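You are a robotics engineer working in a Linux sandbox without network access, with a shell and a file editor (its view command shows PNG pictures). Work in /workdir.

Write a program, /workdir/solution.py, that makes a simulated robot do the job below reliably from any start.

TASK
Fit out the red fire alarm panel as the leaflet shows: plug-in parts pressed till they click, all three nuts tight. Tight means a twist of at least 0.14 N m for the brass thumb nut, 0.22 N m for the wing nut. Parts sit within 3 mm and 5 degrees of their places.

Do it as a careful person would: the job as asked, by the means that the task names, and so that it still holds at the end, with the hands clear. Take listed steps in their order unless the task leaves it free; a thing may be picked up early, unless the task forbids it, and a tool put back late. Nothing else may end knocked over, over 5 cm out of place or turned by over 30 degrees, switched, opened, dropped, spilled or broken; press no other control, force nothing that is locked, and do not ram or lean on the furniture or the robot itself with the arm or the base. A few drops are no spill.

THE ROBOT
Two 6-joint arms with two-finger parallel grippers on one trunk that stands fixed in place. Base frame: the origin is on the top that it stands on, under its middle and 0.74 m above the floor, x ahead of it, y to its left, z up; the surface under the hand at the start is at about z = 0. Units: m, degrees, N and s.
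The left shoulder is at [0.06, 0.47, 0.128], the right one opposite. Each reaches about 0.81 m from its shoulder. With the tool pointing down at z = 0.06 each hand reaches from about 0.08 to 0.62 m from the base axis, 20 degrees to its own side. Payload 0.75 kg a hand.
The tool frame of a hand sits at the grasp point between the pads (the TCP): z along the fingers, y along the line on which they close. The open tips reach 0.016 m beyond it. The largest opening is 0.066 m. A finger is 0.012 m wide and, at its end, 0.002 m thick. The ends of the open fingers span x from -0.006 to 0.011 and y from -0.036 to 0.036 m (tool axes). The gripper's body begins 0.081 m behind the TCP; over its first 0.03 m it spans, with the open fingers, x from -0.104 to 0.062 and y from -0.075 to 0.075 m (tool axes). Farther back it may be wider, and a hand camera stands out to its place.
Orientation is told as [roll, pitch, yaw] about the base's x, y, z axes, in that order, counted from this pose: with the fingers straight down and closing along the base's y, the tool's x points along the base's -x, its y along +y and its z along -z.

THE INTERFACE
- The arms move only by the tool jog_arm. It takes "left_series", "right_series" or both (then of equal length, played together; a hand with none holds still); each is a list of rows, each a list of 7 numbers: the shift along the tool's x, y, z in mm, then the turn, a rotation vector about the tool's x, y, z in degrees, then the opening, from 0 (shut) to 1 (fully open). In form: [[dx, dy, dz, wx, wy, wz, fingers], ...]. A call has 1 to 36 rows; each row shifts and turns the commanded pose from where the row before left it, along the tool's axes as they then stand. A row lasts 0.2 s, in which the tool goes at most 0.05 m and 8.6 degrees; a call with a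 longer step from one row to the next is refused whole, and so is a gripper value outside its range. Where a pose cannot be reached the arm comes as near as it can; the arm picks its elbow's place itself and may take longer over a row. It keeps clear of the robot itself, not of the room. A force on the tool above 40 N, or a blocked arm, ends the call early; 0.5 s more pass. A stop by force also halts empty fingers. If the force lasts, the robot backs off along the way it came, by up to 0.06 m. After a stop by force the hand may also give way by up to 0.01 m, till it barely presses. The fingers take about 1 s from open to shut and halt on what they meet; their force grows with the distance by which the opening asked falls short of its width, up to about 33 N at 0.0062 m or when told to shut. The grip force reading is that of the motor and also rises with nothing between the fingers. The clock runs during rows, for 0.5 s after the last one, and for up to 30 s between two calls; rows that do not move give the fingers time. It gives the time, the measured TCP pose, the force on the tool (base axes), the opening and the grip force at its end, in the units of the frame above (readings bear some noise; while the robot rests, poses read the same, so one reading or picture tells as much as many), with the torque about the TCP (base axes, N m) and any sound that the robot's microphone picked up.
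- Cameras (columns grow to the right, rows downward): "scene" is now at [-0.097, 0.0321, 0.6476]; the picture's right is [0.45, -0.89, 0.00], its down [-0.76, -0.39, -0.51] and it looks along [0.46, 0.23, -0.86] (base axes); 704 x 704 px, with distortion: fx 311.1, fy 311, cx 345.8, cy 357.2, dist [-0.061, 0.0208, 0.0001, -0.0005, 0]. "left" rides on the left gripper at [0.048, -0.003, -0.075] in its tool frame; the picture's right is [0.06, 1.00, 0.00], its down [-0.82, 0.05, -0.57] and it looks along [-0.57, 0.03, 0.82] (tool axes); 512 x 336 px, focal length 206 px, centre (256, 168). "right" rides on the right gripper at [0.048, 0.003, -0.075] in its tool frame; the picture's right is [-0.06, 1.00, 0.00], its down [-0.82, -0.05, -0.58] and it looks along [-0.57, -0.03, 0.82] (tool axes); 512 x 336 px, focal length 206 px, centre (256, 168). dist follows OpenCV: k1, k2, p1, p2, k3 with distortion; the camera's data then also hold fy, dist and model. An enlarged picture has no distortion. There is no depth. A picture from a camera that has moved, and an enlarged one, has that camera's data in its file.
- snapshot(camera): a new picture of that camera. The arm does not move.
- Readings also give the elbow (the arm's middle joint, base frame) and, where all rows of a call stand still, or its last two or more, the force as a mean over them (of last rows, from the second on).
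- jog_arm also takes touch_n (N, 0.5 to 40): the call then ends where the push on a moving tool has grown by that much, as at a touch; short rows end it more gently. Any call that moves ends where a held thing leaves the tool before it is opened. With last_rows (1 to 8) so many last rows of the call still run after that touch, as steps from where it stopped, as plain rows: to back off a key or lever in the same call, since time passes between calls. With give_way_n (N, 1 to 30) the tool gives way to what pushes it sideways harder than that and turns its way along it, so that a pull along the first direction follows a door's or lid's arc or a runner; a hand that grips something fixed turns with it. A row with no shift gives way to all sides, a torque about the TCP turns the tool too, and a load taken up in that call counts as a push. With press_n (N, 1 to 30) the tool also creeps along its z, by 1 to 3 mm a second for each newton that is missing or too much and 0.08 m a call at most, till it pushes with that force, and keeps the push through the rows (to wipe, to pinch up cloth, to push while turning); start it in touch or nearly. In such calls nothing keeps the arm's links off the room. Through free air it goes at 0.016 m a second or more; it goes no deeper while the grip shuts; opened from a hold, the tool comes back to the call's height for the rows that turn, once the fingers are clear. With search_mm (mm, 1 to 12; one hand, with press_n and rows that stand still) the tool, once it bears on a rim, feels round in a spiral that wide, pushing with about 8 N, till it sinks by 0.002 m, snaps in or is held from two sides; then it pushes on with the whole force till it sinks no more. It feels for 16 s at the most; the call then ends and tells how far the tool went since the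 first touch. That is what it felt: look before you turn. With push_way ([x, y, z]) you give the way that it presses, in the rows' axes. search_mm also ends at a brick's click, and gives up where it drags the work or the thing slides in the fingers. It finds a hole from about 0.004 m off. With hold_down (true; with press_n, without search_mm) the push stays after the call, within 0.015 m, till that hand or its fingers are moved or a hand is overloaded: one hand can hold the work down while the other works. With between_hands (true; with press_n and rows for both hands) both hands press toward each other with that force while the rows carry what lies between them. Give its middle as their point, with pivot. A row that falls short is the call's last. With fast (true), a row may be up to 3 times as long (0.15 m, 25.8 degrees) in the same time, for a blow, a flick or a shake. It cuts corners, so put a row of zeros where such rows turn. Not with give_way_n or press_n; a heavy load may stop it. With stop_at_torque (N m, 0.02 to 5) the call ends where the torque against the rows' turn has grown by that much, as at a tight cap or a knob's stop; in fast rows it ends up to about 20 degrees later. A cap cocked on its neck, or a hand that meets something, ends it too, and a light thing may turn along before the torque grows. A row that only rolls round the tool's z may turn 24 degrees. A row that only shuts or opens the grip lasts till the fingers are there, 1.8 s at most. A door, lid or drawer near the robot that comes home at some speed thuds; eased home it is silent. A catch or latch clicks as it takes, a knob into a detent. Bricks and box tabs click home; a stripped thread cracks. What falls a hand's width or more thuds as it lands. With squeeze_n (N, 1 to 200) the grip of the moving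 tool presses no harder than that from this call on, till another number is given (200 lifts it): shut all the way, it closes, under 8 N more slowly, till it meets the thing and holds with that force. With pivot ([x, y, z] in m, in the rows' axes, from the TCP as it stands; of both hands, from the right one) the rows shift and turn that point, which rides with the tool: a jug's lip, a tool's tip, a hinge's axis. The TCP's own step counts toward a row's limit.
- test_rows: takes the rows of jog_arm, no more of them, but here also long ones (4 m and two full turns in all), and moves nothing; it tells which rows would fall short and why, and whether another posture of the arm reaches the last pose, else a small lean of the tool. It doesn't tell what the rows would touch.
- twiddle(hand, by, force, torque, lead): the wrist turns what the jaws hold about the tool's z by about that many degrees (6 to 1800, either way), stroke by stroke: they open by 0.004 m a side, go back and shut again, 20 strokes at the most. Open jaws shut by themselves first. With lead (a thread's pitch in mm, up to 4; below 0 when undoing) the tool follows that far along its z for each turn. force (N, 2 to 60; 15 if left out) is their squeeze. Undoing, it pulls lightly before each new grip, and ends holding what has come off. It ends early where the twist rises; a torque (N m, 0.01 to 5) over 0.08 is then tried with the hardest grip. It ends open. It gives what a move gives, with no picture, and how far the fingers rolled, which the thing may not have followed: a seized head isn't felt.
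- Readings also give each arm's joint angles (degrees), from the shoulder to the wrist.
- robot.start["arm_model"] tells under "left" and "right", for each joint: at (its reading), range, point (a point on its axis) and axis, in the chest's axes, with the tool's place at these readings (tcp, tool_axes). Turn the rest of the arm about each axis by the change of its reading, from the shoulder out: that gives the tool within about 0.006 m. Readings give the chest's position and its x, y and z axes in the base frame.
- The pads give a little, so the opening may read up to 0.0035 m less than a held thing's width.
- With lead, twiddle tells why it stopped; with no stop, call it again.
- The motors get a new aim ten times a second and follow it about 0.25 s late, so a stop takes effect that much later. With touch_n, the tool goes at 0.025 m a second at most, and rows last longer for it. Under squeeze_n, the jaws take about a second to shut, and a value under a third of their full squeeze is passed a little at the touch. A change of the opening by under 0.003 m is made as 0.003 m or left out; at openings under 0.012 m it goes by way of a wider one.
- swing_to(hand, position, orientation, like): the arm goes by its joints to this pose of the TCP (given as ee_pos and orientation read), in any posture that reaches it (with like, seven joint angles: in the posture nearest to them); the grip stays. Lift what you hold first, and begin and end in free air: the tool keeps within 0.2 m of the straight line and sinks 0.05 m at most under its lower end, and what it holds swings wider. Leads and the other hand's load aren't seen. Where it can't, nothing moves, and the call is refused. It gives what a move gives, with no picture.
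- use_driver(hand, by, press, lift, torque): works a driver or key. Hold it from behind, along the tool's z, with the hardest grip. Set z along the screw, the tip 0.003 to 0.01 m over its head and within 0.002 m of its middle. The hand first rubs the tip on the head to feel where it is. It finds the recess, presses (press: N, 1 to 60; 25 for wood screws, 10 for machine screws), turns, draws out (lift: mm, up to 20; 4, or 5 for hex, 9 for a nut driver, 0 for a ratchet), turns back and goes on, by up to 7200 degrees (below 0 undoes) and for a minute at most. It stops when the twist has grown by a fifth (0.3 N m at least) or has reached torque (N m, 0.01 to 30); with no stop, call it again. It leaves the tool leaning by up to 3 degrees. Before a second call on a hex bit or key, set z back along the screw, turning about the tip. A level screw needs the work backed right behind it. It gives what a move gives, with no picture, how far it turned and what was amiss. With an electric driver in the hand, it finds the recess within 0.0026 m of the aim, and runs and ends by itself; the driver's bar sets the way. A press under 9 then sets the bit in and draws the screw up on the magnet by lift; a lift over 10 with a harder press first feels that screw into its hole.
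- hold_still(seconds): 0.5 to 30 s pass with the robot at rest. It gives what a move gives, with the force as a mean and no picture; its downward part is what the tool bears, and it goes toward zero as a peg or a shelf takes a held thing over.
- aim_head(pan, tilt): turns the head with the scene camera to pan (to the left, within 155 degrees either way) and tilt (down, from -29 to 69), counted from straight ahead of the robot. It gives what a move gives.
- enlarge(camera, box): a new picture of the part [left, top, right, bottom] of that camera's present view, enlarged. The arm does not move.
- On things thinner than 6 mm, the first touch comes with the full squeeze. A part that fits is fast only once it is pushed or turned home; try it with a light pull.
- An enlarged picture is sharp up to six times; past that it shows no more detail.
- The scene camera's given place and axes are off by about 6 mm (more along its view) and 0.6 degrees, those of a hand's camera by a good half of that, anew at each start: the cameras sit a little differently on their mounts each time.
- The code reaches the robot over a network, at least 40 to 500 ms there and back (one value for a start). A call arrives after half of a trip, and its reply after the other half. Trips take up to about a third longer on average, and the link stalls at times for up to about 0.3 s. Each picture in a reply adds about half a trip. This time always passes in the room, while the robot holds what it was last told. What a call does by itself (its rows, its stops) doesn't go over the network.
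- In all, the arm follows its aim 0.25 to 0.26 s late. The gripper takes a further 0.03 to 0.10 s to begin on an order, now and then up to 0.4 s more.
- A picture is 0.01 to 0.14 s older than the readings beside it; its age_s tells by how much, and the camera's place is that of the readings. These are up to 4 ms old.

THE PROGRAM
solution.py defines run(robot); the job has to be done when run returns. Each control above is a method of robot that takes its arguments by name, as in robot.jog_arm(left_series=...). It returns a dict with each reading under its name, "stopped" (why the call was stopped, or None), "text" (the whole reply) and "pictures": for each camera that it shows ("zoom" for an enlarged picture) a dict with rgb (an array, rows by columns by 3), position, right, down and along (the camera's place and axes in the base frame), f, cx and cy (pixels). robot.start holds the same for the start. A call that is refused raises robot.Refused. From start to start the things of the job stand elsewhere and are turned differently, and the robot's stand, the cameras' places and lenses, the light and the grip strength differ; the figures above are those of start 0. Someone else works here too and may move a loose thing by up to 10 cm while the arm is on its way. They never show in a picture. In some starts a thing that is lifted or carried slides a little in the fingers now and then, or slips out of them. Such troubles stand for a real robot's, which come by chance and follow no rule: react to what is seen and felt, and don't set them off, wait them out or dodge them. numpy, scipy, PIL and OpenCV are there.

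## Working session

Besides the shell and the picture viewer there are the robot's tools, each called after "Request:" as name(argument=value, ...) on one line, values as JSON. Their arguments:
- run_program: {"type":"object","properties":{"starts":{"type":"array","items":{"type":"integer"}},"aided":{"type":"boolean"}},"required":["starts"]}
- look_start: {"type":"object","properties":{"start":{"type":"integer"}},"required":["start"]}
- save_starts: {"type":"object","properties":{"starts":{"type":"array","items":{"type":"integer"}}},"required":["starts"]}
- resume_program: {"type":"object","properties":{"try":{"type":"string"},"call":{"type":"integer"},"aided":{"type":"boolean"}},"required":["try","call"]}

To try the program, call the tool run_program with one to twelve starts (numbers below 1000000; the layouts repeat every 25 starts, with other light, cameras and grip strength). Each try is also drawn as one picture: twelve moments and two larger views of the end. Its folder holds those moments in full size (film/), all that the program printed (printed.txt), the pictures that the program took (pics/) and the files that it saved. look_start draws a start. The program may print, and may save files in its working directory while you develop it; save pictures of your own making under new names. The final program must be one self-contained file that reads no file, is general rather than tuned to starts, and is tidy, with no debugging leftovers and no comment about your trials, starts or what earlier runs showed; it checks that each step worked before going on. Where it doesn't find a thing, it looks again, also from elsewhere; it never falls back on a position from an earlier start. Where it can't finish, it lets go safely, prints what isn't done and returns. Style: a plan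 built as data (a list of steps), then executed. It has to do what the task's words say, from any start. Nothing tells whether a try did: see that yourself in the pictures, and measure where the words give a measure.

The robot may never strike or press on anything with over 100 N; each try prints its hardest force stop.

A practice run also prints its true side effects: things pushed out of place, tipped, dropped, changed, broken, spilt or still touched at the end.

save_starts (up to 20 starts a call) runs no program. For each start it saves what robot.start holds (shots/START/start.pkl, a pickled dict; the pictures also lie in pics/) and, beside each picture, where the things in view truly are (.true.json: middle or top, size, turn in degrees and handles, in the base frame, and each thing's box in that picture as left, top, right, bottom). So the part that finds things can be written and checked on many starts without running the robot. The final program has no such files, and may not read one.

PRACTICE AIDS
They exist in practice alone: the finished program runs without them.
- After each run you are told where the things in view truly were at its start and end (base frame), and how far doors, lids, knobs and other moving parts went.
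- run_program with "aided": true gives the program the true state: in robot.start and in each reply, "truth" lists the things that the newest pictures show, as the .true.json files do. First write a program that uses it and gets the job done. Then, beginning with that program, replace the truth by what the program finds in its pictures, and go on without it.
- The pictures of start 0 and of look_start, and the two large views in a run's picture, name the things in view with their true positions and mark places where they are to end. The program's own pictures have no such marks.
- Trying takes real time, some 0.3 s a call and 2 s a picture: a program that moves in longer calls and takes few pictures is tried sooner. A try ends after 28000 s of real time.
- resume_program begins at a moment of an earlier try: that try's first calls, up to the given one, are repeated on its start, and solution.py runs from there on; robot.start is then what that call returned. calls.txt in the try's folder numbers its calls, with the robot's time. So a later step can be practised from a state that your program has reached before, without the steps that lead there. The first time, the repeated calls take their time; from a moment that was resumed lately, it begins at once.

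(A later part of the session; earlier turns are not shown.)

```bash
cd /workdir; cat src/d_vision.py
```

```text
# ---------------------------------------------------------------------------
# Vision: shapes are matched to the edges of pictures.
# ---------------------------------------------------------------------------

def tone(rgb):
    """Colours on a scale where equal ratios look about equally far apart."""
    return np.log(np.asarray(rgb, np.float32) + np.float32(22))


def chroma(tones):
    return tones - tones.mean(-1, keepdims=True)


def dye_share(chromas, dye):
    """How much of a hue there is in colours, from 0 to 1."""
    hue = unit(chroma(tone(dye)))
    along = chromas @ hue
    return np.clip((along - np.linalg.norm(chromas - along[..., None] * hue, axis=-1) - 0.03) / 0.3, 0, 1)


def edge_maps(tones, faint):
    """How much edge there is in each of eight directions; a slope as small as faint counts half."""
    gx, gy = cv2.Scharr(tones, -1, 1, 0) / 32, cv2.Scharr(tones, -1, 0, 1) / 32
    xx, xy, yy = (gx * gx).sum(2), (gx * gy).sum(2), (gy * gy).sum(2)
    strength = np.hypot(xx - yy, 2 * xy)
    strength = strength / (strength + np.float32(faint) ** 2)
    angle = np.arctan2(2 * xy, xx - yy)
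    maps = [strength * np.maximum(np.cos(angle - np.float32(k * math.pi / 4)), 0) ** 2 for k in range(8)]
    return [cv2.GaussianBlur(m, (0, 0), 0.7) for m in maps]


def camera_pose(picture):
    axes = np.stack([picture["right"], picture["down"], picture["along"]], 1)
    return pose(picture["position"], Rotation.from_matrix(axes).as_matrix())


class View:
    """A picture without distortion, its camera's pose, and (shape, pose) pairs that may hide things in it."""

    def __init__(self, picture, T=None, screens=()):
        self.rgb = np.asarray(picture["rgb"])
        self.height, self.width = self.rgb.shape[:2]
        self.f = picture["f"]
        self.centre = np.array([picture["cx"], picture["cy"]]) - 0.5
        self.T = camera_pose(picture) if T is None else T
        self.screens = list(screens)
        self.reading = None

    @property
    @functools.lru_cache(maxsize=4)
    def tones(self):
        return cv2.GaussianBlur(tone(self.rgb), (0, 0), 0.8)

    def grain(self):
        steps = np.linalg.norm(self.tones[::4, 2::4] - self.tones[::4, :-2:4], axis=2) / 2
        return max(float(np.median(steps)), 0.003)

    @functools.lru_cache(maxsize=3)
    def stain(self, dye):
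        """How much of a hue each pixel has, once the colour cast is taken off."""
        chromas = chroma(self.tones)
        some = chromas[::4, ::4].reshape(-1, 3)
        return dye_share(chromas - np.average(some, 0, np.exp(-100 * (some ** 2).sum(1)) + 1e-9), dye).astype(np.float32)

    def pixels(self, points):
        q = (np.asarray(points) - self.T[:3, 3]) @ self.T[:3, :3]
        return self.centre + self.f * q[..., :2] / np.maximum(q[..., 2:], 1e-3)

    def depth(self, points):
        return (np.asarray(points) - self.T[:3, 3]) @ self.T[:3, 2]

    def rays(self, pixels):
        flat = (np.asarray(pixels) - self.centre) / self.f
        return np.concatenate([flat, np.ones_like(flat[..., :1])], -1) @ self.T[:3, :3].T

    def on_level(self, pixels, z):
        rays = self.rays(pixels)
        return self.T[:3, 3] + rays * ((z - self.T[2, 3]) / rays[..., 2:])

    def inside(self, pixels, margin=3):
        return ((pixels > margin) & (pixels < np.array([self.width, self.height]) - 1 - margin)).all(-1)

    def sample(self, image, pixels):
        grid = np.asarray(pixels, np.float32)
        grid = grid if grid.ndim == 3 else grid[:, None]
        values = cv2.remap(image, grid[..., 0], grid[..., 1], cv2.INTER_LINEAR, borderMode=cv2.BORDER_REPLICATE)
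        return values if np.ndim(pixels) == 3 else values[:, 0]

    def behind(self, bodies, pixels, blur):
        """Which of these pixels lie within the outlines of some bodies."""
        mask = np.zeros((self.height, self.width), np.uint8)
        for shape, T in bodies:
            for solid in shape.solids:
                cv2.fillConvexPoly(mask, cv2.convexHull(self.pixels(apply(T, solid.corners)).astype(np.int32)), 1)
        return self.sample(cv2.dilate(mask, np.ones((blur, blur))), pixels) > 0

    def cast(self, pixels, bodies):
        """What each pixel would show: depth, number of the body and of its solid, colour and face normal."""
        count = len(pixels)
        depth, which, part = np.full(count, 9.0), np.full(count, -1), np.full(count, -1)
        colour, normal = np.zeros((count, 3)), np.zeros((count, 3))
        rays = self.rays(pixels)
        for number, (shape, T) in enumerate(bodies):
            corners = apply(T, shape.boxes)
            spots = self.pixels(corners)
            low, high = spots.min(1), spots.max(1)
            ray, solid = np.nonzero((pixels[:, :1] > low[:, 0]) & (pixels[:, :1] < high[:, 0])
                                    & (pixels[:, 1:] > low[:, 1]) & (pixels[:, 1:] < high[:, 1]))
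            if not len(ray):
                continue
            eye = apply(inverse(T), self.T[:3, 3])
            outside = (shape.planes[..., :3] @ eye + shape.planes[..., 3])[solid]
            rate = np.einsum("ijk,ik->ij", shape.planes[solid, :, :3], rays[ray] @ T[:3, :3])
            reach = -outside / np.where(np.abs(rate) < 1e-9, 1e-9, rate)
            entering = np.where(rate <= -1e-9, reach, -9.0)
            face, near = entering.argmax(1), entering.max(1)
            hit = (near < np.where(rate > -1e-9, reach, 9.0).min(1)) & (near > 0) & (near < depth[ray])
            order = np.flatnonzero(hit)[np.argsort(-near[hit])]
            ray, solid = ray[order], solid[order]
            depth[ray], which[ray], part[ray] = near[order], number, solid
            colour[ray] = shape.colours[solid, face[order]]
            normal[ray] = shape.planes[solid, face[order], :3] @ T[:3, :3].T
        return depth, which, part, colour, normal

    @functools.lru_cache(maxsize=2)
    def slope(self, scale, dye=None):
        """The edge maps at a reduced size; where a dye is sought, half of them is its own edges."""
        def small(image):
            return np.atleast_3d(cv2.resize(image, None, fx=1 / scale, fy=1 / scale, interpolation=cv2.INTER_AREA))

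        maps = edge_maps(small(self.tones), 0.012 + 2.5 * self.grain / scale)
        return [(a + b) / 2 for a, b in zip(maps, edge_maps(small(self.stain(dye)).repeat(3, 2), 0.12))] if dye else maps


def pixel_grid(view, low, high):
    pixels = np.stack(np.meshgrid(*np.linspace(low, high, 70).T), -1).reshape(-1, 2)
    return pixels[view.inside(pixels)]


class Outline:
    """The edge points of a shape that a view should show, with the change of colour across each."""

    def __init__(self, view, shape, T, others=(), most=700):
        R = T[:3, :3]
        eye = apply(inverse(T), view.T[:3, 3])
        sight = unit(eye - shape.points)
        front_a, front_b = (sight * shape.face_a).sum(1) > 0, (sight * shape.face_b).sum(1) > 0
        bend = (shape.face_a * shape.face_b).sum(1)
        points = apply(T, shape.points)
        pixels = view.pixels(points)
        wanted = (front_a ^ front_b) | (front_a & front_b & (bend < 0.9))
        wanted &= view.inside(pixels) & (view.depth(points) > 0.02) & (np.abs((sight * shape.along).sum(1)) < 0.97)
        index = np.flatnonzero(wanted)
        if len(index) > 2 * most:
            index = index[np.linspace(0, len(index) - 1, 2 * most).astype(int)]
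        points, pixels = points[index], pixels[index]
        along = unit(view.pixels(points + shape.along[index] @ R.T * 1e-4) - pixels)
        across = np.c_[-along[:, 1], along[:, 0]]
        bodies = [(shape, T), *others, *view.screens]
        probes = np.vstack([pixels - 1.3 * across, pixels + 1.3 * across, pixels])
        depth, which, part, colour, normal = (a.reshape(3, len(index), *a.shape[1:]) for a in view.cast(probes, bodies))
        own = view.depth(points)
        depth = np.where((which == 0) & (part == shape.owner[index]), own, depth)
        shown = (depth[2] > own - 0.4 * MM) & (depth[:2] > own * (1 - 8 / view.f) - MM).all(0)
        shown &= (which <= len(others)).all(0)
        shades = tone(colour * (0.62 + 0.38 * np.clip(normal[..., 2:], -0.5, 1)))
        change = shades[1] - shades[0]
        bare = (which[:2] < 0).any(0)
        hue = chroma(shades)
        change[bare] = (hue[1] - hue[0])[bare]
        shown &= bare | (np.abs(change).max(1) > 0.01) | ((normal[0] * normal[1]).sum(1) < 0.9)
        shown &= (which[:2] >= 0).any(0)
        index = index[shown]
        outward = unit(shape.face_a[index] + shape.face_b[index])
        limb = unit(np.cross(sight[index], shape.along[index]))
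        limb *= np.sign((limb * outward).sum(1))[:, None]
        bulge = np.where((front_a ^ front_b)[index, None], limb, outward)
        inward = (shape.face_a[index] + shape.face_b[index]) / np.maximum(1 + bend[index, None], 0.5)
        self.index = index
        self.points = apply(T, shape.points[index] + shape.bevel[index, None] * (bulge - inward))
        self.pixels, self.across, self.change = view.pixels(self.points), across[shown], change[shown]
        self.weight = np.where(bare | (np.abs(change).max(1) > 0.2), 1.0, 0.6)[shown]
        self.view = view

    def measure(self, reach):
        """Finds the picture's edges across each point, up to so many pixels away."""
        view = self.view
        steps = np.arange(-reach - 2, reach + 3.0)
        line = self.pixels[:, None] + steps[:, None] * self.across[:, None]
        side = 1.5 * self.across[:, None, ::-1] * (1, -1)
        profile = sum(view.sample(view.tones, line + k * side) for k in (-1, 0, 1)) / 3
        slope = (profile[:, 2:] - profile[:, :-2]) / 2
        size = np.linalg.norm(slope, axis=2)
        before, here, after = size[:, :-2], size[:, 1:-1], size[:, 2:]
        peak = (here > before) & (here >= after)
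        self.offsets = steps[2:-2] + np.clip(0.5 * (after - before) / np.maximum(2 * here - before - after, 1e-6), -1, 1)
        agree = (slope[:, 1:-1] * unit(self.change)[:, None]).sum(2) / (here + 1e-6)
        hue = chroma(self.change)
        despite_glare = (slope[:, 1:-1] * unit(hue)[:, None]).sum(2) / (0.35 * here + 0.01)
        agree = np.where(np.linalg.norm(hue, axis=1, keepdims=True) > 0.3, np.maximum(agree, despite_glare), agree)
        trust = 0.95 * np.minimum(np.linalg.norm(self.change, axis=1) / 0.7, 1)[:, None]
        clear = here ** 2 / (here ** 2 + (0.006 + 2 * view.grain) ** 2) * (0.6 + 0.4 * here / (here + 0.1))
        self.votes = peak * clear * (1 - trust * np.clip(0.6 - agree, 0, 1))

    def rates(self, about):
        """Pixels across the edge for each of the six parts of a step of the shape."""
        view = self.view
        flat = (self.pixels - view.centre) / view.f
        push = np.c_[self.across, -(flat * self.across).sum(1)] @ view.T[:3, :3].T
        push *= (view.f / view.depth(self.points))[:, None]
        return np.c_[push, np.cross(self.points - about, push)]

    def match(self, moved, spread):
        """The likeliest edge offset for each point, and the faith in it."""
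        odds = self.votes * np.exp(-0.5 * ((self.offsets - moved[:, None]) / spread) ** 2)
        total = odds.sum(1)
        return (odds * self.offsets).sum(1) / (total + 1e-9), self.weight * total / (total + 0.25)

    def agreement(self, moved, spread=1.0):
        return (self.votes * np.exp(-0.5 * ((self.offsets - moved[:, None]) / spread) ** 2)).max(1)


def doubt(position, angle, axes=None):
    """The stiffness that holds a fit to its guess, from the likely errors along and about each axis."""
    stiffness = np.diag(1 / np.r_[np.broadcast_to(position, 3), np.broadcast_to(angle, 3)] ** 2)
    frame = np.kron(np.eye(2), np.eye(3) if axes is None else axes[:3, :3])
    return frame @ stiffness @ frame.T


class Fit:
    """A pose found in pictures: score is the share of the expected edges that are there."""

    def __init__(self, T, score=0.0, count=0, stiffness=None):
        self.T, self.score, self.count, self.stiffness = T, score, count, stiffness


def spill(view, shape, T, others):
    """The share of a shape's dye in the picture round it that lies outside it and belongs to nothing else."""
    corners = view.pixels(apply(T, shape.boxes.reshape(-1, 3)))
    margin = 7 * MM * view.f / max(float(view.depth(apply(T, shape.middle))), 0.02)
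    pixels = pixel_grid(view, corners.min(0) - margin, corners.max(0) + margin)
    if not len(pixels):
        return 1.0
    own = view.behind([(shape, T)], pixels, 5)
    _, which, _, colour, _ = view.cast(pixels, [*others, *view.screens])
    foreign = (which >= len(others)) | (dye_share(chroma(tone(colour)), shape.dye) > 0.3)
    stain = np.maximum(view.sample(view.stain(shape.dye), pixels) - 0.25, 0)
    return float((stain @ ~(own | foreign) + 3) / (stain @ (own | ~foreign) + 3))


def borrowed(view, shape, T, others):
    """The share of a shape's edges, beyond chance, that run on past its ends and so belong to something larger."""
    outline = Outline(view, shape, T, others, most=200)
    pixels, along = outline.pixels, outline.across[:, ::-1] * (1, -1)
    if len(pixels) < 8:
        return 0.0

    def edge_at(run, spread):
        outline.pixels = pixels + run * along
        outline.measure(4)
        return outline.agreement(np.zeros(len(pixels)), spread) * view.inside(outline.pixels)

    ends = view.pixels(apply(T, shape.boxes.reshape(-1, 3))) @ along.T - (pixels * along).sum(1)
    mm = MM * view.f / view.depth(apply(T, shape.middle))
    beyond = [np.minimum(edge_at(end[:, None] + 2 * way, 2), edge_at(end[:, None] + 7 * way, 2.5))
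              for end, way in ((ends.max(0), mm), (ends.min(0), -mm))]
    return max(float(np.average(np.minimum(edge_at(0, 1), np.maximum(*beyond)), weights=outline.weight)) - 0.12, 0.0)


def refine(views, shape, T, stiffness, others=(), spreads=(3.0, 1.5, 0.9), guess=None):
    """Moves a shape (or one shape for each view) till its edges lie on those of the views."""
    guess = T if guess is None else guess
    shapes = shape if isinstance(shape, list) else [shape] * len(views)
    fit = Fit(T)
    for spread in spreads:
        outlines = [o for o in (Outline(v, s, T, others) for v, s in zip(views, shapes)) if len(o.points)]
        if sum(len(o.points) for o in outlines) < 8:
            return Fit(T)
        for outline in outlines:
            outline.measure(int(2.5 * spread + 2))
        rates = [o.rates(T[:3, 3]) for o in outlines]
        step, away = np.zeros(6), difference(T, guess)
        for _ in range(5):
            seen, pull = np.zeros((6, 6)), -stiffness @ away
            for outline, J in zip(outlines, rates):
                offset, faith = outline.match(J @ step, spread)
                faith = faith / (0.5 + spread) ** 2
                seen, pull = seen + (J.T * faith) @ J, pull + J.T @ (faith * offset)
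            step = np.linalg.solve(seen + stiffness, pull)
        T = nudged(T, step)
        weights = np.concatenate([o.weight for o in outlines])
        agree = np.concatenate([o.agreement(J @ step) for o, J in zip(outlines, rates)])
        fit = Fit(T, float(agree @ weights / weights.sum()), len(weights), seen)
    if shapes[-1].dye:
        fit.score -= max(spill(views[-1], shapes[-1], T, others) - 0.04, 0)
    return fit


def search(view, shape, poses, reach, others=(), grain=0.7 * MM, keep=3, level=True):
    """Slides each pose over the view by up to reach; gives the best few as (score, pose)."""
    found = []
    for T in poses:
        middle = apply(T, shape.middle)
        size = view.f / max(float(view.depth(middle)), 0.02)
        scale = int(np.clip(round(grain * size), 1, 10))
        outline = Outline(view, shape, T, others, most=160)
        if len(outline.points) < 8:
            continue
        maps = view.slope(scale, shape.dye)
        span = max(1, int(reach * size / scale))
        spots = np.rint((outline.pixels + 0.5) / scale - 0.5).astype(int)
        ways = np.rint(np.arctan2(outline.across[:, 1], outline.across[:, 0]) * 8 / math.pi).astype(int) % 8
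        total = np.zeros((2 * span + 1, 2 * span + 1), np.float32)
        height, width = maps[0].shape
        for (u, v), way, weight in zip(spots, ways, outline.weight):
            left, top = max(u - span, 0), max(v - span, 0)
            patch = maps[way][top:min(v + span + 1, height), left:min(u + span + 1, width)]
            top, left = top - v + span, left - u + span
            total[top:top + patch.shape[0], left:left + patch.shape[1]] += np.float32(weight) * patch
        total /= outline.weight.sum()
        for _ in range(min(keep, 2)):
            v, u = np.unravel_index(total.argmax(), total.shape)
            pixel = view.pixels(middle) + scale * np.array([u - span, v - span])
            there = view.on_level(pixel, middle[2]) if level else view.T[:3, 3] + view.rays(pixel) * view.depth(middle)
            found.append((float(total[v, u]), pose(there - middle) @ T))
            total[max(v - 3, 0):v + 4, max(u - 3, 0):u + 4] = 0
    return sorted(found, key=lambda f: -f[0])[:keep]


def fit_leaning(view, shape, fit, settle, others, grain):
    """Tries a thing tipped every way, as it is where it leans on something; settle fits it from a rough pose."""
    for tip in (24 * DEG, 12 * DEG):
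        middle = apply(fit.T, shape.middle)
        poses = [nudged(fit.T, np.r_[0, 0, 0, tip * math.cos(a), tip * math.sin(a), spin * DEG], middle)
                 for a in np.arange(8) * math.pi / 4 for spin in (-8, 8)]
        tipped = [settle(T) for _, T in search(view, shape, poses, 4 * MM + shape.size.max() / 10, others, grain, level=False)]
        fit = max([fit, *tipped], key=lambda f: f.score - 0.05 * (f is not fit))
    return fit


def mark_evidence(view, marked, T, others):
    """Above nothing where a view shows the marks that a block in this pose would show, below where it lacks them."""
    corners = view.pixels(apply(T, marked.boxes[0]))
    pixels = pixel_grid(view, corners.min(0), corners.max(0))
    if not len(pixels):
        return 0.0
    depth, which, part, colour, normal = view.cast(pixels, [(marked, T), *others, *view.screens])
    odd = (part > 0) & (colour != marked.colours[0, 0]).any(1)
    local = apply(inverse(T), view.T[:3, 3] + view.rays(pixels) * depth[:, None])
    inner = (which == 0) & ((np.abs(local - marked.middle) > marked.size / 2 - 1.3 * MM).sum(1) < 2)
    mm = MM * view.f / view.depth(apply(T, marked.middle))
    tones, evidence = view.sample(cv2.GaussianBlur(view.tones, (0, 0), mm / 4), pixels), 0.0
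    for face, by_chance in ((T[:3, 2], 1.55), (-T[:3, 1], 2.8)):
        marks, plain = (inner & (normal @ face > 0.9) & wanted for wanted in (odd, part == 0))
        if min(marks.sum(), plain.sum()) > 15:
            u, v = ((pixels - pixels[plain].mean(0)) / mm / 10).T
            shading, weights = np.c_[np.ones_like(u), u, v, u * u, u * v, v * v], plain[:, None]
            for _ in range(3):
                oddness = np.linalg.norm(tones - shading @ np.linalg.lstsq(shading * weights, tones * weights, rcond=None)[0], axis=1)
                weights = (plain / (1 + (oddness / 0.03) ** 2))[:, None]
            contrast = (np.percentile(oddness[marks], 60) + 0.004) / (np.percentile(oddness[plain], 60) + 0.008)
            facing = face @ unit(view.T[:3, 3] - apply(T, marked.middle))
            evidence += 0.15 * np.clip(math.log(contrast / by_chance), -0.6, 1) * np.clip(2 * facing, 0, 1) * min(marks.sum() / 60, 1)
    return evidence
```

```bash
cd /workdir; cat src/c_models.py; cat dev/trace.py
```

```text
# ---------------------------------------------------------------------------
# The things of the job. A part's origin is the middle of its underside as it sits in the panel.
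# ---------------------------------------------------------------------------

RED, PINK, BLACK, SLATE = (150, 40, 38), (170, 85, 85), (24, 22, 24), (62, 62, 65)
WHITE, GREY, STEEL, BRASS = (215, 215, 215), (128, 132, 136), (110, 105, 105), (150, 115, 30)
ORANGE, BLUE, YELLOW, GREEN = (205, 100, 30), (50, 100, 190), (200, 160, 30), (45, 115, 65)
UNLINED = dict(rims=(False, False), sides=False)
TOP_RIM = dict(rims=(False, True), sides=False)

STUDS = ((-114, 79), (74, 7))
PINS = ((-114, 3), (74, 71))
TALL_STUD = (-32, -62)

UPRIGHT, ON_SIDE = np.eye(4), turn(y=90 * DEG)
ON_FRONT, ON_WINGS, ON_HEAD = (turn(x=angle * DEG) for angle in (90, 119, 180))


def spans(rows):
    """Middles and half sizes of boxes given as (x from, x to, y from, y to, z from, z to) in millimetres."""
    ends = np.array(rows, float).reshape(-1, 3, 2) * MM
    return np.c_[ends.mean(2), np.abs(ends[..., 1] - ends[..., 0]) / 2]


def span(x, y, length, width, low, high):
    return x - length / 2, x + length / 2, y - width / 2, y + width / 2, low, high


class Kind:
    """What all things of one sort share.

    tint: brightness, red less green and green less blue, against the bench's, and how much the first may vary.
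    hull: the boxes that it fills. turns: how many times it looks alike in a full turn about its z.
    rests: the ways it may lie, the usual one first. grips: (axis, width, spots) by which it may be held.
    marks: solids that tell the faces of a plain block apart. close: its solids for close views, if they differ."""

    def __init__(self, name, solids, tint, hull=None, turns=1, rests=(UPRIGHT,), grips=(), marks=(), close=(), spacing=1.5, dye=None):
        self.name, self.tint, self.turns, self.rests, self.grips = name, np.array(tint), turns, rests, grips
        self.shape, self.marked = Shape(solids, spacing, dye), bool(marks)
        self.close = Shape([*(close or solids), *marks], spacing) if marks or close else self.shape
        self.middle, self.size = self.shape.middle, self.shape.size
        self.hull = np.r_[self.middle, self.size / 2][None] if hull is None else spans(hull)
        self.likenesses = np.array([turn(z=2 * math.pi * i / turns) for i in range(turns)])
        self.corners = np.vstack([solid.corners for solid in solids])

    def resting(self, axes, x, y, ground):
        """The pose with these axes whose middle is over a spot, and whose lowest corner is on the ground."""
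        R = axes[:3, :3]
        return pose(np.r_[(x, y) - (R @ self.middle)[:2], ground - (self.corners @ R[2]).min()], R)


def finger_solids(opening, margin=0.0):
    solids = []
    for side in (-1, 1):
        def section(z, back, front, thick):
            inner = opening / 2 + 0.1 + (16 - z) * 0.095
            corners = ((back - margin, -margin), (front + margin, -margin),
                       (front + margin, thick + margin), (back - margin, thick + margin))
            return [(x, side * (inner + y), z) for x, y in corners]
        tip, knee = section(16 + margin, -1, 9.1, 1.7), section(-34, -18.3, 19, 18.85)
        solids.append(Solid(tip, knee, BLACK, rims=(True, False), sides=(0, 2)))
        if margin:
            solids += [Solid(knee, section(-48, -22, 31, 22), BLACK),
                       Solid(section(-48, -22, 31, 22), section(-62, -24, 31, 22), BLACK)]
    return solids


@functools.lru_cache(maxsize=None)
def finger_screen(opening):
    return Shape(finger_solids(opening, 1.0), 50)


def stud_end():
    """The part of the tall stud that stands out over the batteries."""
    return (rod(*TALL_STUD, 6, 70, 83, STEEL, corners=16, rims=(False, False))
            + rod(*TALL_STUD, 6, 83, 84, (STEEL, WHITE), tip=4.2, corners=12, **TOP_RIM))


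def case_kind():
    rim, faint_rim = (collar(0, 0, 300, 220, 1, 29.8, 3, RED, bevel=1.2, sides=sides) for sides in ((1, 2), False))
    solids = box(0, 0, 296, 216, 0, 6, PINK, **UNLINED)
    hull = [span(0, 0, 300, 220, 0, 6), span(*TALL_STUD, 6, 6, 6, 84), span(113, -60, 27, 39.5, 6, 42),
            *(span(x, 0, 3, 220, 0, 30) for x in (-148.5, 148.5)), *(span(0, y, 300, 3, 0, 30) for y in (-108.5, 108.5)),
            span(-32, -62, 213, 32, 6, 16), span(118, 52, 46, 88, 6, 16)]
    for x, y in itertools.product((-55, 15), (13, 73)):
        solids += rod(x, y, 8.2, 6, 16.2, (STEEL, WHITE), corners=16, **TOP_RIM)
    for places, top, tip, taper in ((STUDS, 27.1, 3.3, 1), (PINS, 24.3, 2.4, 4)):
        for x, y in places:
            solids += rod(x, y, 11.2, 6, 16.2, ((90, 25, 10), BRASS), corners=6, start=30 * DEG, **TOP_RIM)
            solids += rod(x, y, 4.8, 16.2, top - taper, STEEL, corners=12, rims=(False, False))
            solids += rod(x, y, 4.8, top - taper, top, (STEEL, WHITE), tip=tip, corners=12, **TOP_RIM)
            hull.append(span(x, y, 5, 5, 6, top))
    solids += rod(*TALL_STUD, 5.4, 6, 70, RED, corners=16, **UNLINED) + stud_end()
    for x in (-87, 23):
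        solids += collar(x, -62, 102.9, 31.9, 6, 16, 2.8, (BLACK, SLATE))
    solids += collar(118, 52, 46.1, 88.1, 6, 15.9, 3.5, ((140, 65, 62), (170, 170, 170)), lead=1.7, sides=(1, 2))
    solids += box(113, -60, 27.2, 39.5, 6, 36.1, (BLACK, SLATE)) + collar(113, -60, 26.4, 38.8, 36.1, 42.1, 2, (BLACK, SLATE))
    return Kind("case", rim + solids, (-0.35, 0.81, 0.04, 0.3), hull, close=faint_rim + solids, spacing=2.5)


def board_kind():
    solids = box(0, 0, 210, 99.8, 0, 2, ((40, 100, 55), (70, 125, 85)), sides=False)
    hull = [span(0, 0, 210, 100, 0, 2), span(0, 0, 30, 20, 2, 28), span(60, -32, 27, 27, 2, 7)]
    for x, y in STUDS + PINS:
        solids += rod(x + 20, y - 43, 6.4, 1.9, 2.02, (50, 50, 50), corners=12, **TOP_RIM)
    sockets = [(x, 36, 28.8, 17.8, 10, 2.15, colour, 0.9) for x, colour in zip((-57, -19, 19, 57), (ORANGE, BLUE, YELLOW, WHITE))]
    sockets += [(x, -8, 9.8, 49.8, 12, 2.7, WHITE, 1.45) for x in (-76, -42)]
    sockets += [(x, 2, 19.65, 24.65, 8, 2.1, ((45, 45, 47), (95, 95, 98)), 1) for x in (42, 74)]
    sockets += [(x, -36, 28.6, 14.6, 9, 2, (BLACK, SLATE), 1) for x in (-12, 24)]
    for x, y, length, width, top, wall, colour, lead in sockets:
        solids += collar(x, y, length, width, 2, top, wall, colour, lead)
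        hull.append(span(x, y, length, width, 2, top))
    solids += ring(60, -32, 27, 2, 7.2, 2.2, WHITE, 1)
    for i in range(-3, 4):
        solids += box(i * 28 / 6, 0, 2, 20, 2, 28, ((15, 15, 15), (50, 50, 52)))
    solids += box(0, 0, 29.8, 19.8, 2, 5, (15, 15, 15), **UNLINED)
    return Kind("circuit board", solids, (-0.5, -0.42, 0.27, 0.4), hull, spacing=2.0,
                grips=((0, 30, ((0, 0, 14),)), (1, 20, ((0, 0, 14),))))


def mat_kind():
    solids, hull = box(0, 0, 216, 268, 0, 6, (75, 78, 82), 1), [span(0, 0, 216, 268, 0, 6)]
    pockets = [(x, -99, 28.4, 17, 11) for x in (-78, -26, 26, 78)] + [(x, -41, 28.4, 14, 11) for x in (26, 78)]
    for x, y, length, width, top in pockets + [(x, 75, 8.6, 49.7, 15.7) for x in (-78, -26)]:
        solids += collar(x, y, length, width, 6, top, 1.5, (BLACK, SLATE))
        hull.append(span(x, y, length, width, 6, top))
    return Kind("mat", solids, (-0.44, -0.03, -0.05, 0.12), hull, spacing=4.0)


def rest_kind():
    sizes = ((0, 0, 220, 80, 0, 4), (-65, 0, 10, 79.6, 4, 14), (65, 0, 10, 79.6, 4, 14))
    return Kind("board rest", [box(*size, SLATE)[0] for size in sizes], (-0.55, -0.03, -0.04, 0.15),
                [span(*size) for size in sizes], 2, spacing=3.0)


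def stand_hull(x, y, width):
    """Steps that cover a leaflet stand whose lower edge is at x, y; it leans back towards +y."""
    return [(x - width / 2, x + width / 2, y + 0.52 * low - 1, y + 200, low, high)
            for low, high in itertools.pairwise((*range(0, 120, 6), *range(120, 271, 15)))]


def leaflet_kind():
    """The lower part of the sheet, with its two pictures of the finished panel."""
    def strip(x, width, sides):
        return Solid(oblong(x, 1.5, width, 3, 1), oblong(x, 55.5, width, 3, 101), (190, 190, 185), rims=(True, False), sides=sides)

    solids = [strip(0, 340, False), strip(-190, 40, (0,)), strip(190, 40, (1,))]
    for picture in (((73, 12), (166.5, 12), (166.5, 81), (73, 81)), ((-97, 31), (-4, 11.5), (14, 69.5), (-79, 88.5))):
        solids.append(Solid(*([(u, 0.475 * v + y, 0.88 * v + 1) for u, v in picture] for y in (1, -0.2)), (100, 30, 30), **TOP_RIM))
    return Kind("leaflet", solids, (0.25, 0.06, 0.08, 0.2), stand_hull(0, 0, 430), spacing=3.0)


def neighbour_kind():
    """The job next door, known by its green block: with it go a bin, a smoke alarm, a tray and a leaflet stand."""
    solids = box(0, 0, 98, 55, 0, 12, (160, 185, 135)) + box(0, 0, 60, 22, 11, 12.1, WHITE, **TOP_RIM)
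    hull = [span(0, 0, 100, 58, 0, 13), span(12, -107, 66, 96, 0, 33), span(170, -59, 140, 140, 0, 62),
            span(95, -59, 30, 30, 0, 10), span(335, -77, 110, 110, 0, 25), *stand_hull(171, 112, 440)]
    return Kind("neighbour", solids, (0.25, -0.06, 0.24, 0.15), hull, spacing=3.0)


def plug_kind(name, colour, tint):
    keyed = box(0, 0, 24, 13, 3, 21, colour, 0.8) + box(0, 1.22, 24, 10.55, 0, 4, colour, 0.5, rims=(True, False))
    marks = []
    for x in (-7.5, 0, 7.5):
        marks += rod(x, 0, 4.6, 20, 21.05, (150, 150, 150), corners=12, **TOP_RIM) + box(x, -6.05, 4.8, 1, 11.5, 17.2, (45, 40, 42))
    return Kind(name + " plug", box(0, 0, 24, 13, 0, 21, colour, 1), tint, rests=(ON_FRONT, UPRIGHT, ON_SIDE), marks=marks, close=keyed,
                grips=((0, 24, ((0, 0, 6), (0, 0, 10.5), (0, 0, 14))), (1, 13, ((0, 0, 7), (0, 0, 14))), (2, 21, ((0, 0, 10.5),))))


def thumb_nut_kind():
    solids = rod(0, 0, 19.9, 3.9, 14, BRASS) + rod(0, 0, 12, 0, 3.9, BRASS, corners=16)
    solids += rod(0, 0, 5.7, 13, 14.02, (40, 30, 10), corners=12, **TOP_RIM)
    solids += rod(0, 0, 7.6, -0.02, 1, (90, 65, 20), corners=12, rims=(True, False), sides=False)
    return Kind("thumb nut", solids, (-0.2, 0.21, 0.74, 0.6), turns=24, rests=(UPRIGHT, ON_FRONT, ON_HEAD),
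                grips=((0, 20, ((0, 0, 9),)), (2, 14, ((0, 0, 7),))))


def wing_nut_kind():
    solids = rod(0, 0, 15.2, 0, 8.2, STEEL, corners=20) + rod(0, 0, 6.7, -0.02, 8.22, (40, 40, 40), corners=12, sides=False)
    wing = ((5, 1), (9.8, 1), (18.1, 9), (17.3, 16.5), (15.6, 18.4), (9, 17.3), (5, 8.4))
    solids += [Solid(*([(side * x, y, z) for x, z in wing] for y in (-1.6, 1.6)), STEEL, 0.5) for side in (-1, 1)]
    hull = [span(0, 0, 15, 15, 0, 8), span(-12.8, 0, 9.6, 3, 3, 18), span(12.8, 0, 9.6, 3, 3, 18)]
    rests = (ON_FRONT, *(turn(y=a * DEG) @ ON_FRONT for a in (-17, 17)), ON_WINGS, UPRIGHT)
    return Kind("wing nut", solids, (-0.15, -0.03, -0.01, 0.5), hull, 2, rests, spacing=1.0,
                grips=((0, 35.5, ((0, 0, 12),)), (1, 15, ((0, 0, 6),))))


def display_kind():
    solids = box(0, 0, 48.2, 64, 8, 22, WHITE, 0.6) + box(0, 0, 43.3, 59.2, 21, 22.1, (45, 45, 47), **TOP_RIM)
    solids += box(0, 19.1, 37.1, 14.6, 21, 22.2, (130, 180, 125), **TOP_RIM) + box(0, -32, 40, 0.4, 12, 20, GREEN)
    for y, colour in ((2.4, (200, 55, 50)), (-8.9, YELLOW), (-20.2, (50, 170, 85))):
        solids += rod(-14.1, y, 7.4, 21, 22.2, colour, corners=10, **TOP_RIM)
    solids += box(0, 0, 22, 34, 0, 8, BLACK, **UNLINED)
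    return Kind("display", solids, (-0.2, 0, 0.02, 0.7), [span(0, 0, 48, 64, 8, 22), span(0, 0, 22, 34, 0, 8)], spacing=2.0,
                rests=(UPRIGHT, ON_HEAD, ON_FRONT, ON_FRONT.T, ON_SIDE, ON_SIDE.T),
                grips=((0, 48, [(0, y, 14) for y in (0, -18, 18)]), (1, 64, [(x, 0, 16) for x in (0, -15, 15)]),
                       (2, 14, [(x, y, 15) for x in (-17, 17) for y in (-24, 24)])))


def supply_kind():
    solids = box(0, 0, 37.8, 79.8, 0, 46.2, (130, 132, 132), 0.5)
    for i in range(-4, 5):
        solids += box(0, 7.5 * i, 26, 2.8, 45, 46.3, (50, 50, 50), **TOP_RIM)
    return Kind("power supply", solids, (-0.1, -0.03, 0, 0.5), turns=2, rests=(UPRIGHT, ON_SIDE, ON_FRONT, ON_HEAD), spacing=2.5,
                grips=((0, 38, ((0, 0, 29), (0, -20, 29), (0, 20, 29))), (2, 46, ((0, 0, 23),))))


def strap_kind():
    solids = box(0, 0, 140, 32.6, 9, 12, YELLOW, 0.4) + rod(0, 0, 7.4, 11, 12.05, (40, 35, 15), corners=12, **TOP_RIM)
    solids += box(0, -14.8, 140, 3, 0, 9, YELLOW, 0.4) + box(0, 14.8, 140, 3, 0, 9, YELLOW, 0.4)
    return Kind("strap", solids, (-0.04, 0.17, 0.94, 0.3), turns=2, rests=(UPRIGHT, ON_FRONT, ON_HEAD, ON_SIDE), spacing=2.0,
                grips=((1, 33, [(x, 0, 6) for x in (-55, -28, 0, 28, 55)]), (2, 12, [(x, 11, 6) for x in (-60, -30, 0, 30, 60)])))


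CASE, BOARD, MAT, REST, LEAFLET, NEIGHBOUR = case_kind(), board_kind(), mat_kind(), rest_kind(), leaflet_kind(), neighbour_kind()
STUD_END = Shape(stud_end(), 0.6)
THUMB_NUT, WING_NUT, DISPLAY, SUPPLY, STRAP = thumb_nut_kind(), wing_nut_kind(), display_kind(), supply_kind(), strap_kind()
ORANGE_PLUG = plug_kind("orange", ORANGE, (-0.12, 0.58, 0.64, 0.3))
BLUE_PLUG = plug_kind("blue", BLUE, (-0.17, -0.38, -0.5, 0.3))
YELLOW_PLUG = plug_kind("yellow", YELLOW, (0.07, 0.18, 0.97, 0.25))
WHITE_PLUG = plug_kind("white", WHITE, (0.48, 0.03, 0.03, 0.15))
CARD_BLUE = (35, 70, 135)
CARD = Kind("card", box(0, 0, 4.3, 44, 0, 40, CARD_BLUE, 0.7) + box(0, 0, 6, 18, 19, 33, BLACK)
            + box(0, 0, 4.4, 38, 0.7, 7.6, (150, 120, 40)),
            (-0.6, -0.33, -0.42, 0.5), [span(0, 0, 4.2, 44, 0, 40)], 2, (UPRIGHT, ON_SIDE),
            ((0, 4, ((0, 0, 26), *((0, y, z) for y in (-15, 15) for z in (12, 31)))), (1, 44, ((0, 0, 18), (0, 0, 30)))), dye=CARD_BLUE)
RELAY = Kind("relay", box(0, 0, 15.3, 20, 0, 24, GREY, 0.8), (0.1, -0.03, -0.04, 0.18), None, 2, (ON_SIDE, ON_FRONT, UPRIGHT),
             ((1, 20, ((0, 0, 6), (0, 0, 12), (0, 0, 16))), (0, 15, ((0, 0, 7), (0, 0, 15))), (2, 24, ((0, 0, 12),))),
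             box(0, 0, 8.1, 12.2, 23, 24.05, (200, 195, 180), **TOP_RIM))
FUSE = Kind("fuse", box(0, 0, 24, 10, 0, 20, (190, 45, 40), 0.8), (-0.27, 0.97, 0.05, 0.35), None, 2, (ON_FRONT, UPRIGHT, ON_SIDE),
            ((0, 24, ((0, 0, 6), (0, 0, 10), (0, 0, 13.5))), (1, 10, ((0, 0, 7), (0, 0, 13.5))), (2, 20, ((0, 0, 10),))),
            box(0, 0, 16.4, 3.8, 19, 20.05, (170, 170, 170), **TOP_RIM))
BUZZER = Kind("buzzer", rod(0, 0, 22, 0, 16, (BLACK, SLATE), bevel=0.8) + rod(0, 0, 4.3, 15, 16.05, WHITE, corners=16, **TOP_RIM),
              (-0.67, 0, -0.03, 0.2), None, 24, (UPRIGHT, ON_FRONT), ((0, 22, ((0, 0, 10.5),)), (2, 16, ((0, 0, 8),))),
              rod(0, 0, 4.3, 15, 16.05, WHITE, corners=12, **TOP_RIM), rod(0, 0, 22, 0, 16, (BLACK, SLATE), bevel=0.8))
BATTERY = Kind("battery", box(0, 0, 96, 25, 0, 62, (45, 45, 50), 0.6), (-0.9, -0.03, -0.04, 0.3), None, 2, (UPRIGHT, ON_FRONT, ON_SIDE),
               ((1, 25, ((0, 0, 42), (-20, 0, 42), (20, 0, 42))), (2, 62, ((0, 0, 31),))),
               box(-18, -12.1, 48, 1, 41, 51, (45, 45, 51), **UNLINED), spacing=3.0)



import pickle,time,traceback,resource
np.set_printoptions(precision=1,suppress=True,linewidth=220)
U=np.r_[[1000]*3,[1/DEG]*3];LOG=[];TR=open('trace.txt','w');CALLS=[0];JOB=[None]
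def tr(*a): print(*a,file=TR,flush=True)
def save(): pickle.dump(LOG,open('log.pkl','wb'));pickle.dump(JL,open('joints.pkl','wb'))
def state(): return [(t.kind.name,t.T,t.holder.side if t.holder else None,t.grasp,t.fitted) for t in JOB[0].things] if JOB[0] else []
def wrap(owner,name,after=None,before=None):
    f=getattr(owner,name)
    def g(*a,**k):
        b=before(*a,**k) if before else None
        r=f(*a,**k)
        if after: after(r,b,*a,**k)
        return r
    setattr(owner,name,g)
def keep(view,b,arm,*a,**k):
    side=getattr(arm,'side','scene');view.no=len(LOG)
    LOG.append(dict(rgb=cv2.imencode('.jpg',view.rgb,[1,95])[1],f=view.f,cx=view.centre[0]+.5,cy=view.centre[1]+.5,T=view.T,reading=view.reading,side=side,
        tool=arm.tool if side!='scene' else None,opening=getattr(arm,'opening',None),before=state()))
wrap(Arm,'look',keep);wrap(Head,'look',keep)
def note(tag):
    LOG[-1]['tag']=tag;LOG[-1]['after']=state();return f'#{len(LOG)-1}'
def t_follow(r,b,A,path,push=None,**k):
    e=difference(A.tool,tool_pose(A.shoulder,path[-1]))*U
    tr(f"   {A.reply['clock']:.0f}s {A.side[0]} n={len(path)} d={difference(A.tool,b)[:3]*1000} err={e} F={A.force}",f'push={-push[-1][2]:.0f}' if push is not None else '',A.reply['stopped'] or '',[v for k,v in A.reply.items() if 'sound' in k or 'hear' in k] or '') if not k.get('quiet') and not (push is not None and len(path)==2 and abs(path[1][5]-path[0][5])>DEG) else 0
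wrap(Arm,'follow',t_follow,lambda A,*a,**k:A.tool)
wrap(Arm,'grip',lambda r,b,A,j,**k:tr(f'   grip {j*1000:.0f} -> {A.opening*1000:.1f} {A.reply[A.side+"_gripper_force"]} moved {difference(A.tool,b)*U}',A.reply['stopped'] or ''),lambda A,*a,**k:A.tool)
FITS=[];_refine=refine
def refine(*a,**k): FITS.append(_refine(*a,**k));return FITS[-1]
def mid(t,T): return T@pose(t.kind.middle)
wrap(Job,'sight',lambda r,b,J,A,t,*a,**k:tr('  sight',note('sight '+t.kind.name),[round(f.score,2) for f in FITS],difference(mid(t,t.T),mid(t,b))*U,'at',t.middle*1000,'low',round(apply(t.T,t.kind.corners)[:,2].min()*1000,1)),lambda J,A,t,*a,**k:(FITS.clear(),t.T)[1])
wrap(Job,'sight_held',lambda r,b,J,A,t,v:tr('  held',note('held '+t.kind.name),[round(f.score,2) for f in FITS],difference(t.grasp,b)*U,f'o={A.opening*1000:.1f}'),lambda J,A,t,v:(FITS.clear(),t.grasp)[1])
wrap(Job,'sight_panel',lambda r,b,J,v,s:(tr('  panel',note('panel'),[(round(f.score,2),f.count) for f in FITS],difference(J.seat(s),b)*U),FITS.clear()),lambda J,v,s:(FITS.clear(),J.seat(s))[1])
wrap(Job,'examine',lambda r,b,J,A,t,n:note('examined'))
wrap(Job,'tell_way_up',lambda r,b,J,t,*a:t.votes is not None and tr('   marks',None if b is None else (b*100).round(),(t.votes*100).round(),'' if r is FLIPS[0] else 'FLIP'),lambda J,t,*a:t.votes)
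def t_route(r,b,J,step): tr(f' route {r.thing.kind.name} {r.arm.side[0]} {"station" if r.station is not None else "seat"} {"askew"*int(r.askew)} cost {r.cost:.1f} w={r.width} cpu {time.process_time():.0f}')
wrap(Job,'route',t_route)
for n in('pick','set_down','insert','examine','park','survey','tighten','recover','push_home','seek','note_fall','find_panel'):
    if hasattr(Job,n): wrap(Job,n,None,lambda J,*a,n=n,**k:tr(' *',n) if n!='park' else None)
wrap(Job,'survey',lambda r,b,J,*a,**k:tr(' survey',note('survey'),'missing',[t.kind.name for t in J.things if t.T is None][:6]))
wrap(Job,'__init__',lambda r,b,J,robot:JOB.__setitem__(0,J))
wrap(Calibration,'sight_case',lambda r,b,C,e,*a:tr('  cal',getattr(e,'side','head'),round(r.score,2),r.count))
wrap(Calibration,'sight_fingers',lambda r,b,C,A,*a:tr('  fingers',round(r.score,2),A.errors/np.r_[[MM]*3,[DEG]*8,[MM]*3,[DEG]*3]))
JL=[]
def t_send(r,b,A,rows,**k):
    if not r: tr('   !!',A.reply['stopped'],[(x,v) for x,v in A.reply.items() if 'reach' in x],A.tool[:3,3]*1000,A.joints/DEG)
wrap(Arm,'send',t_send)
wrap(Arm,'follow',lambda r,b,A,path,push=None,**k:JL.append((A.side,A.reply['clock'],b[0],b[1],A.reading,joint_angles(A.given_shoulder,A.aim),path[-1]-A.zeros,A.bias.copy(),A.aim_known and r,push is not None,k,A.reply[A.side+'_joint angles'],getattr(JOB[0].held_by(A),'kind',CASE).name,A.force)),lambda A,*a,**k:(A.reading,joint_angles(A.given_shoulder,A.aim)))
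wrap(Arm,'roll',lambda r,b,A,a,*x,**k:tr(f'   roll {a/DEG:.1f} q6={A.joints[5]/DEG:.1f} tw={A.twist:.2f} lag={(joint_angles(A.given_shoulder,A.aim)[5]-A.reading[5])/DEG:.1f} o={A.opening*1000:.1f} d={difference(A.tool,b)[:3]*1000}',[(k,v) for k,v in A.reply.items() if 'hear' in k] or ''),lambda A,*a,**k:A.tool)
wrap(Job,'sight_seated',lambda r,b,J,A,t,s:tr('  seated',note('seated'),[round(f.score,2) for f in FITS],(t.T-J.seat(s))[:3,3]*1000,round(difference(t.T,b)[5]/DEG,1),'lean',[round(lean(f.T)/DEG,1) for f in FITS]),lambda J,A,t,s:(FITS.clear(),t.T)[1])
wrap(Arm,'feel_round',lambda r,b,A:tr('   felt',difference(A.tool,b)*U,FELT[0],A.clicked),lambda A:A.tool)
FELT=[0];HEARD=set()
def t_listen(r,b,A,reply):
    h=[(k,v) for k,v in reply.items() if 'hear' in k]
    if h: tr('   HEARD',h,reply.get('clock'))
wrap(Arm,'listen',t_listen)
wrap(Arm,'send',lambda r,b,A,rows,**k:'search_mm' in k and FELT.__setitem__(0,(A.reply['stopped'],A.force,[(x,v) for x,v in A.reply.items() if not x.startswith(('left','right','chest','head','text','pict','stopped'))])))
wrap(Arm,'swing',lambda r,b,A,q:tr(f"   {A.reply['clock']:.0f}s swing moved {difference(A.tool,b[0])[:3]*1000} bias was {b[1]/DEG}",'' if A.aim_known else 'AIM UNKNOWN'),lambda A,q:(A.tool,A.bias))
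def t_trouble(self,*a): Exception.__init__(self,*a);tr('TROUBLE',*a,f'#{len(LOG)-1}',[round(f.score,2) for f in FITS[-4:]])
Trouble.__init__=t_trouble
wrap(Job,'enter',lambda r,b,J,t,s,u:tr('  entered h',round(J.height(t,s)*1000,1),'tilt',round(float(tilts(t.holder.tool))/DEG)))
wrap(Job,'let_go',None,lambda J,A,t,T:tr('  let go',difference(A.tool@t.grasp,T)*U))
def finish(): save();print(f'cpu {time.process_time():.0f} s, {resource.getrusage(0).ru_maxrss//1024} MB')
import sys
wrap(Job,'recover',None,lambda J:None if isinstance(sys.exc_info()[1],Trouble) else tr('TROUBLE unexpected',traceback.format_exc()))
```

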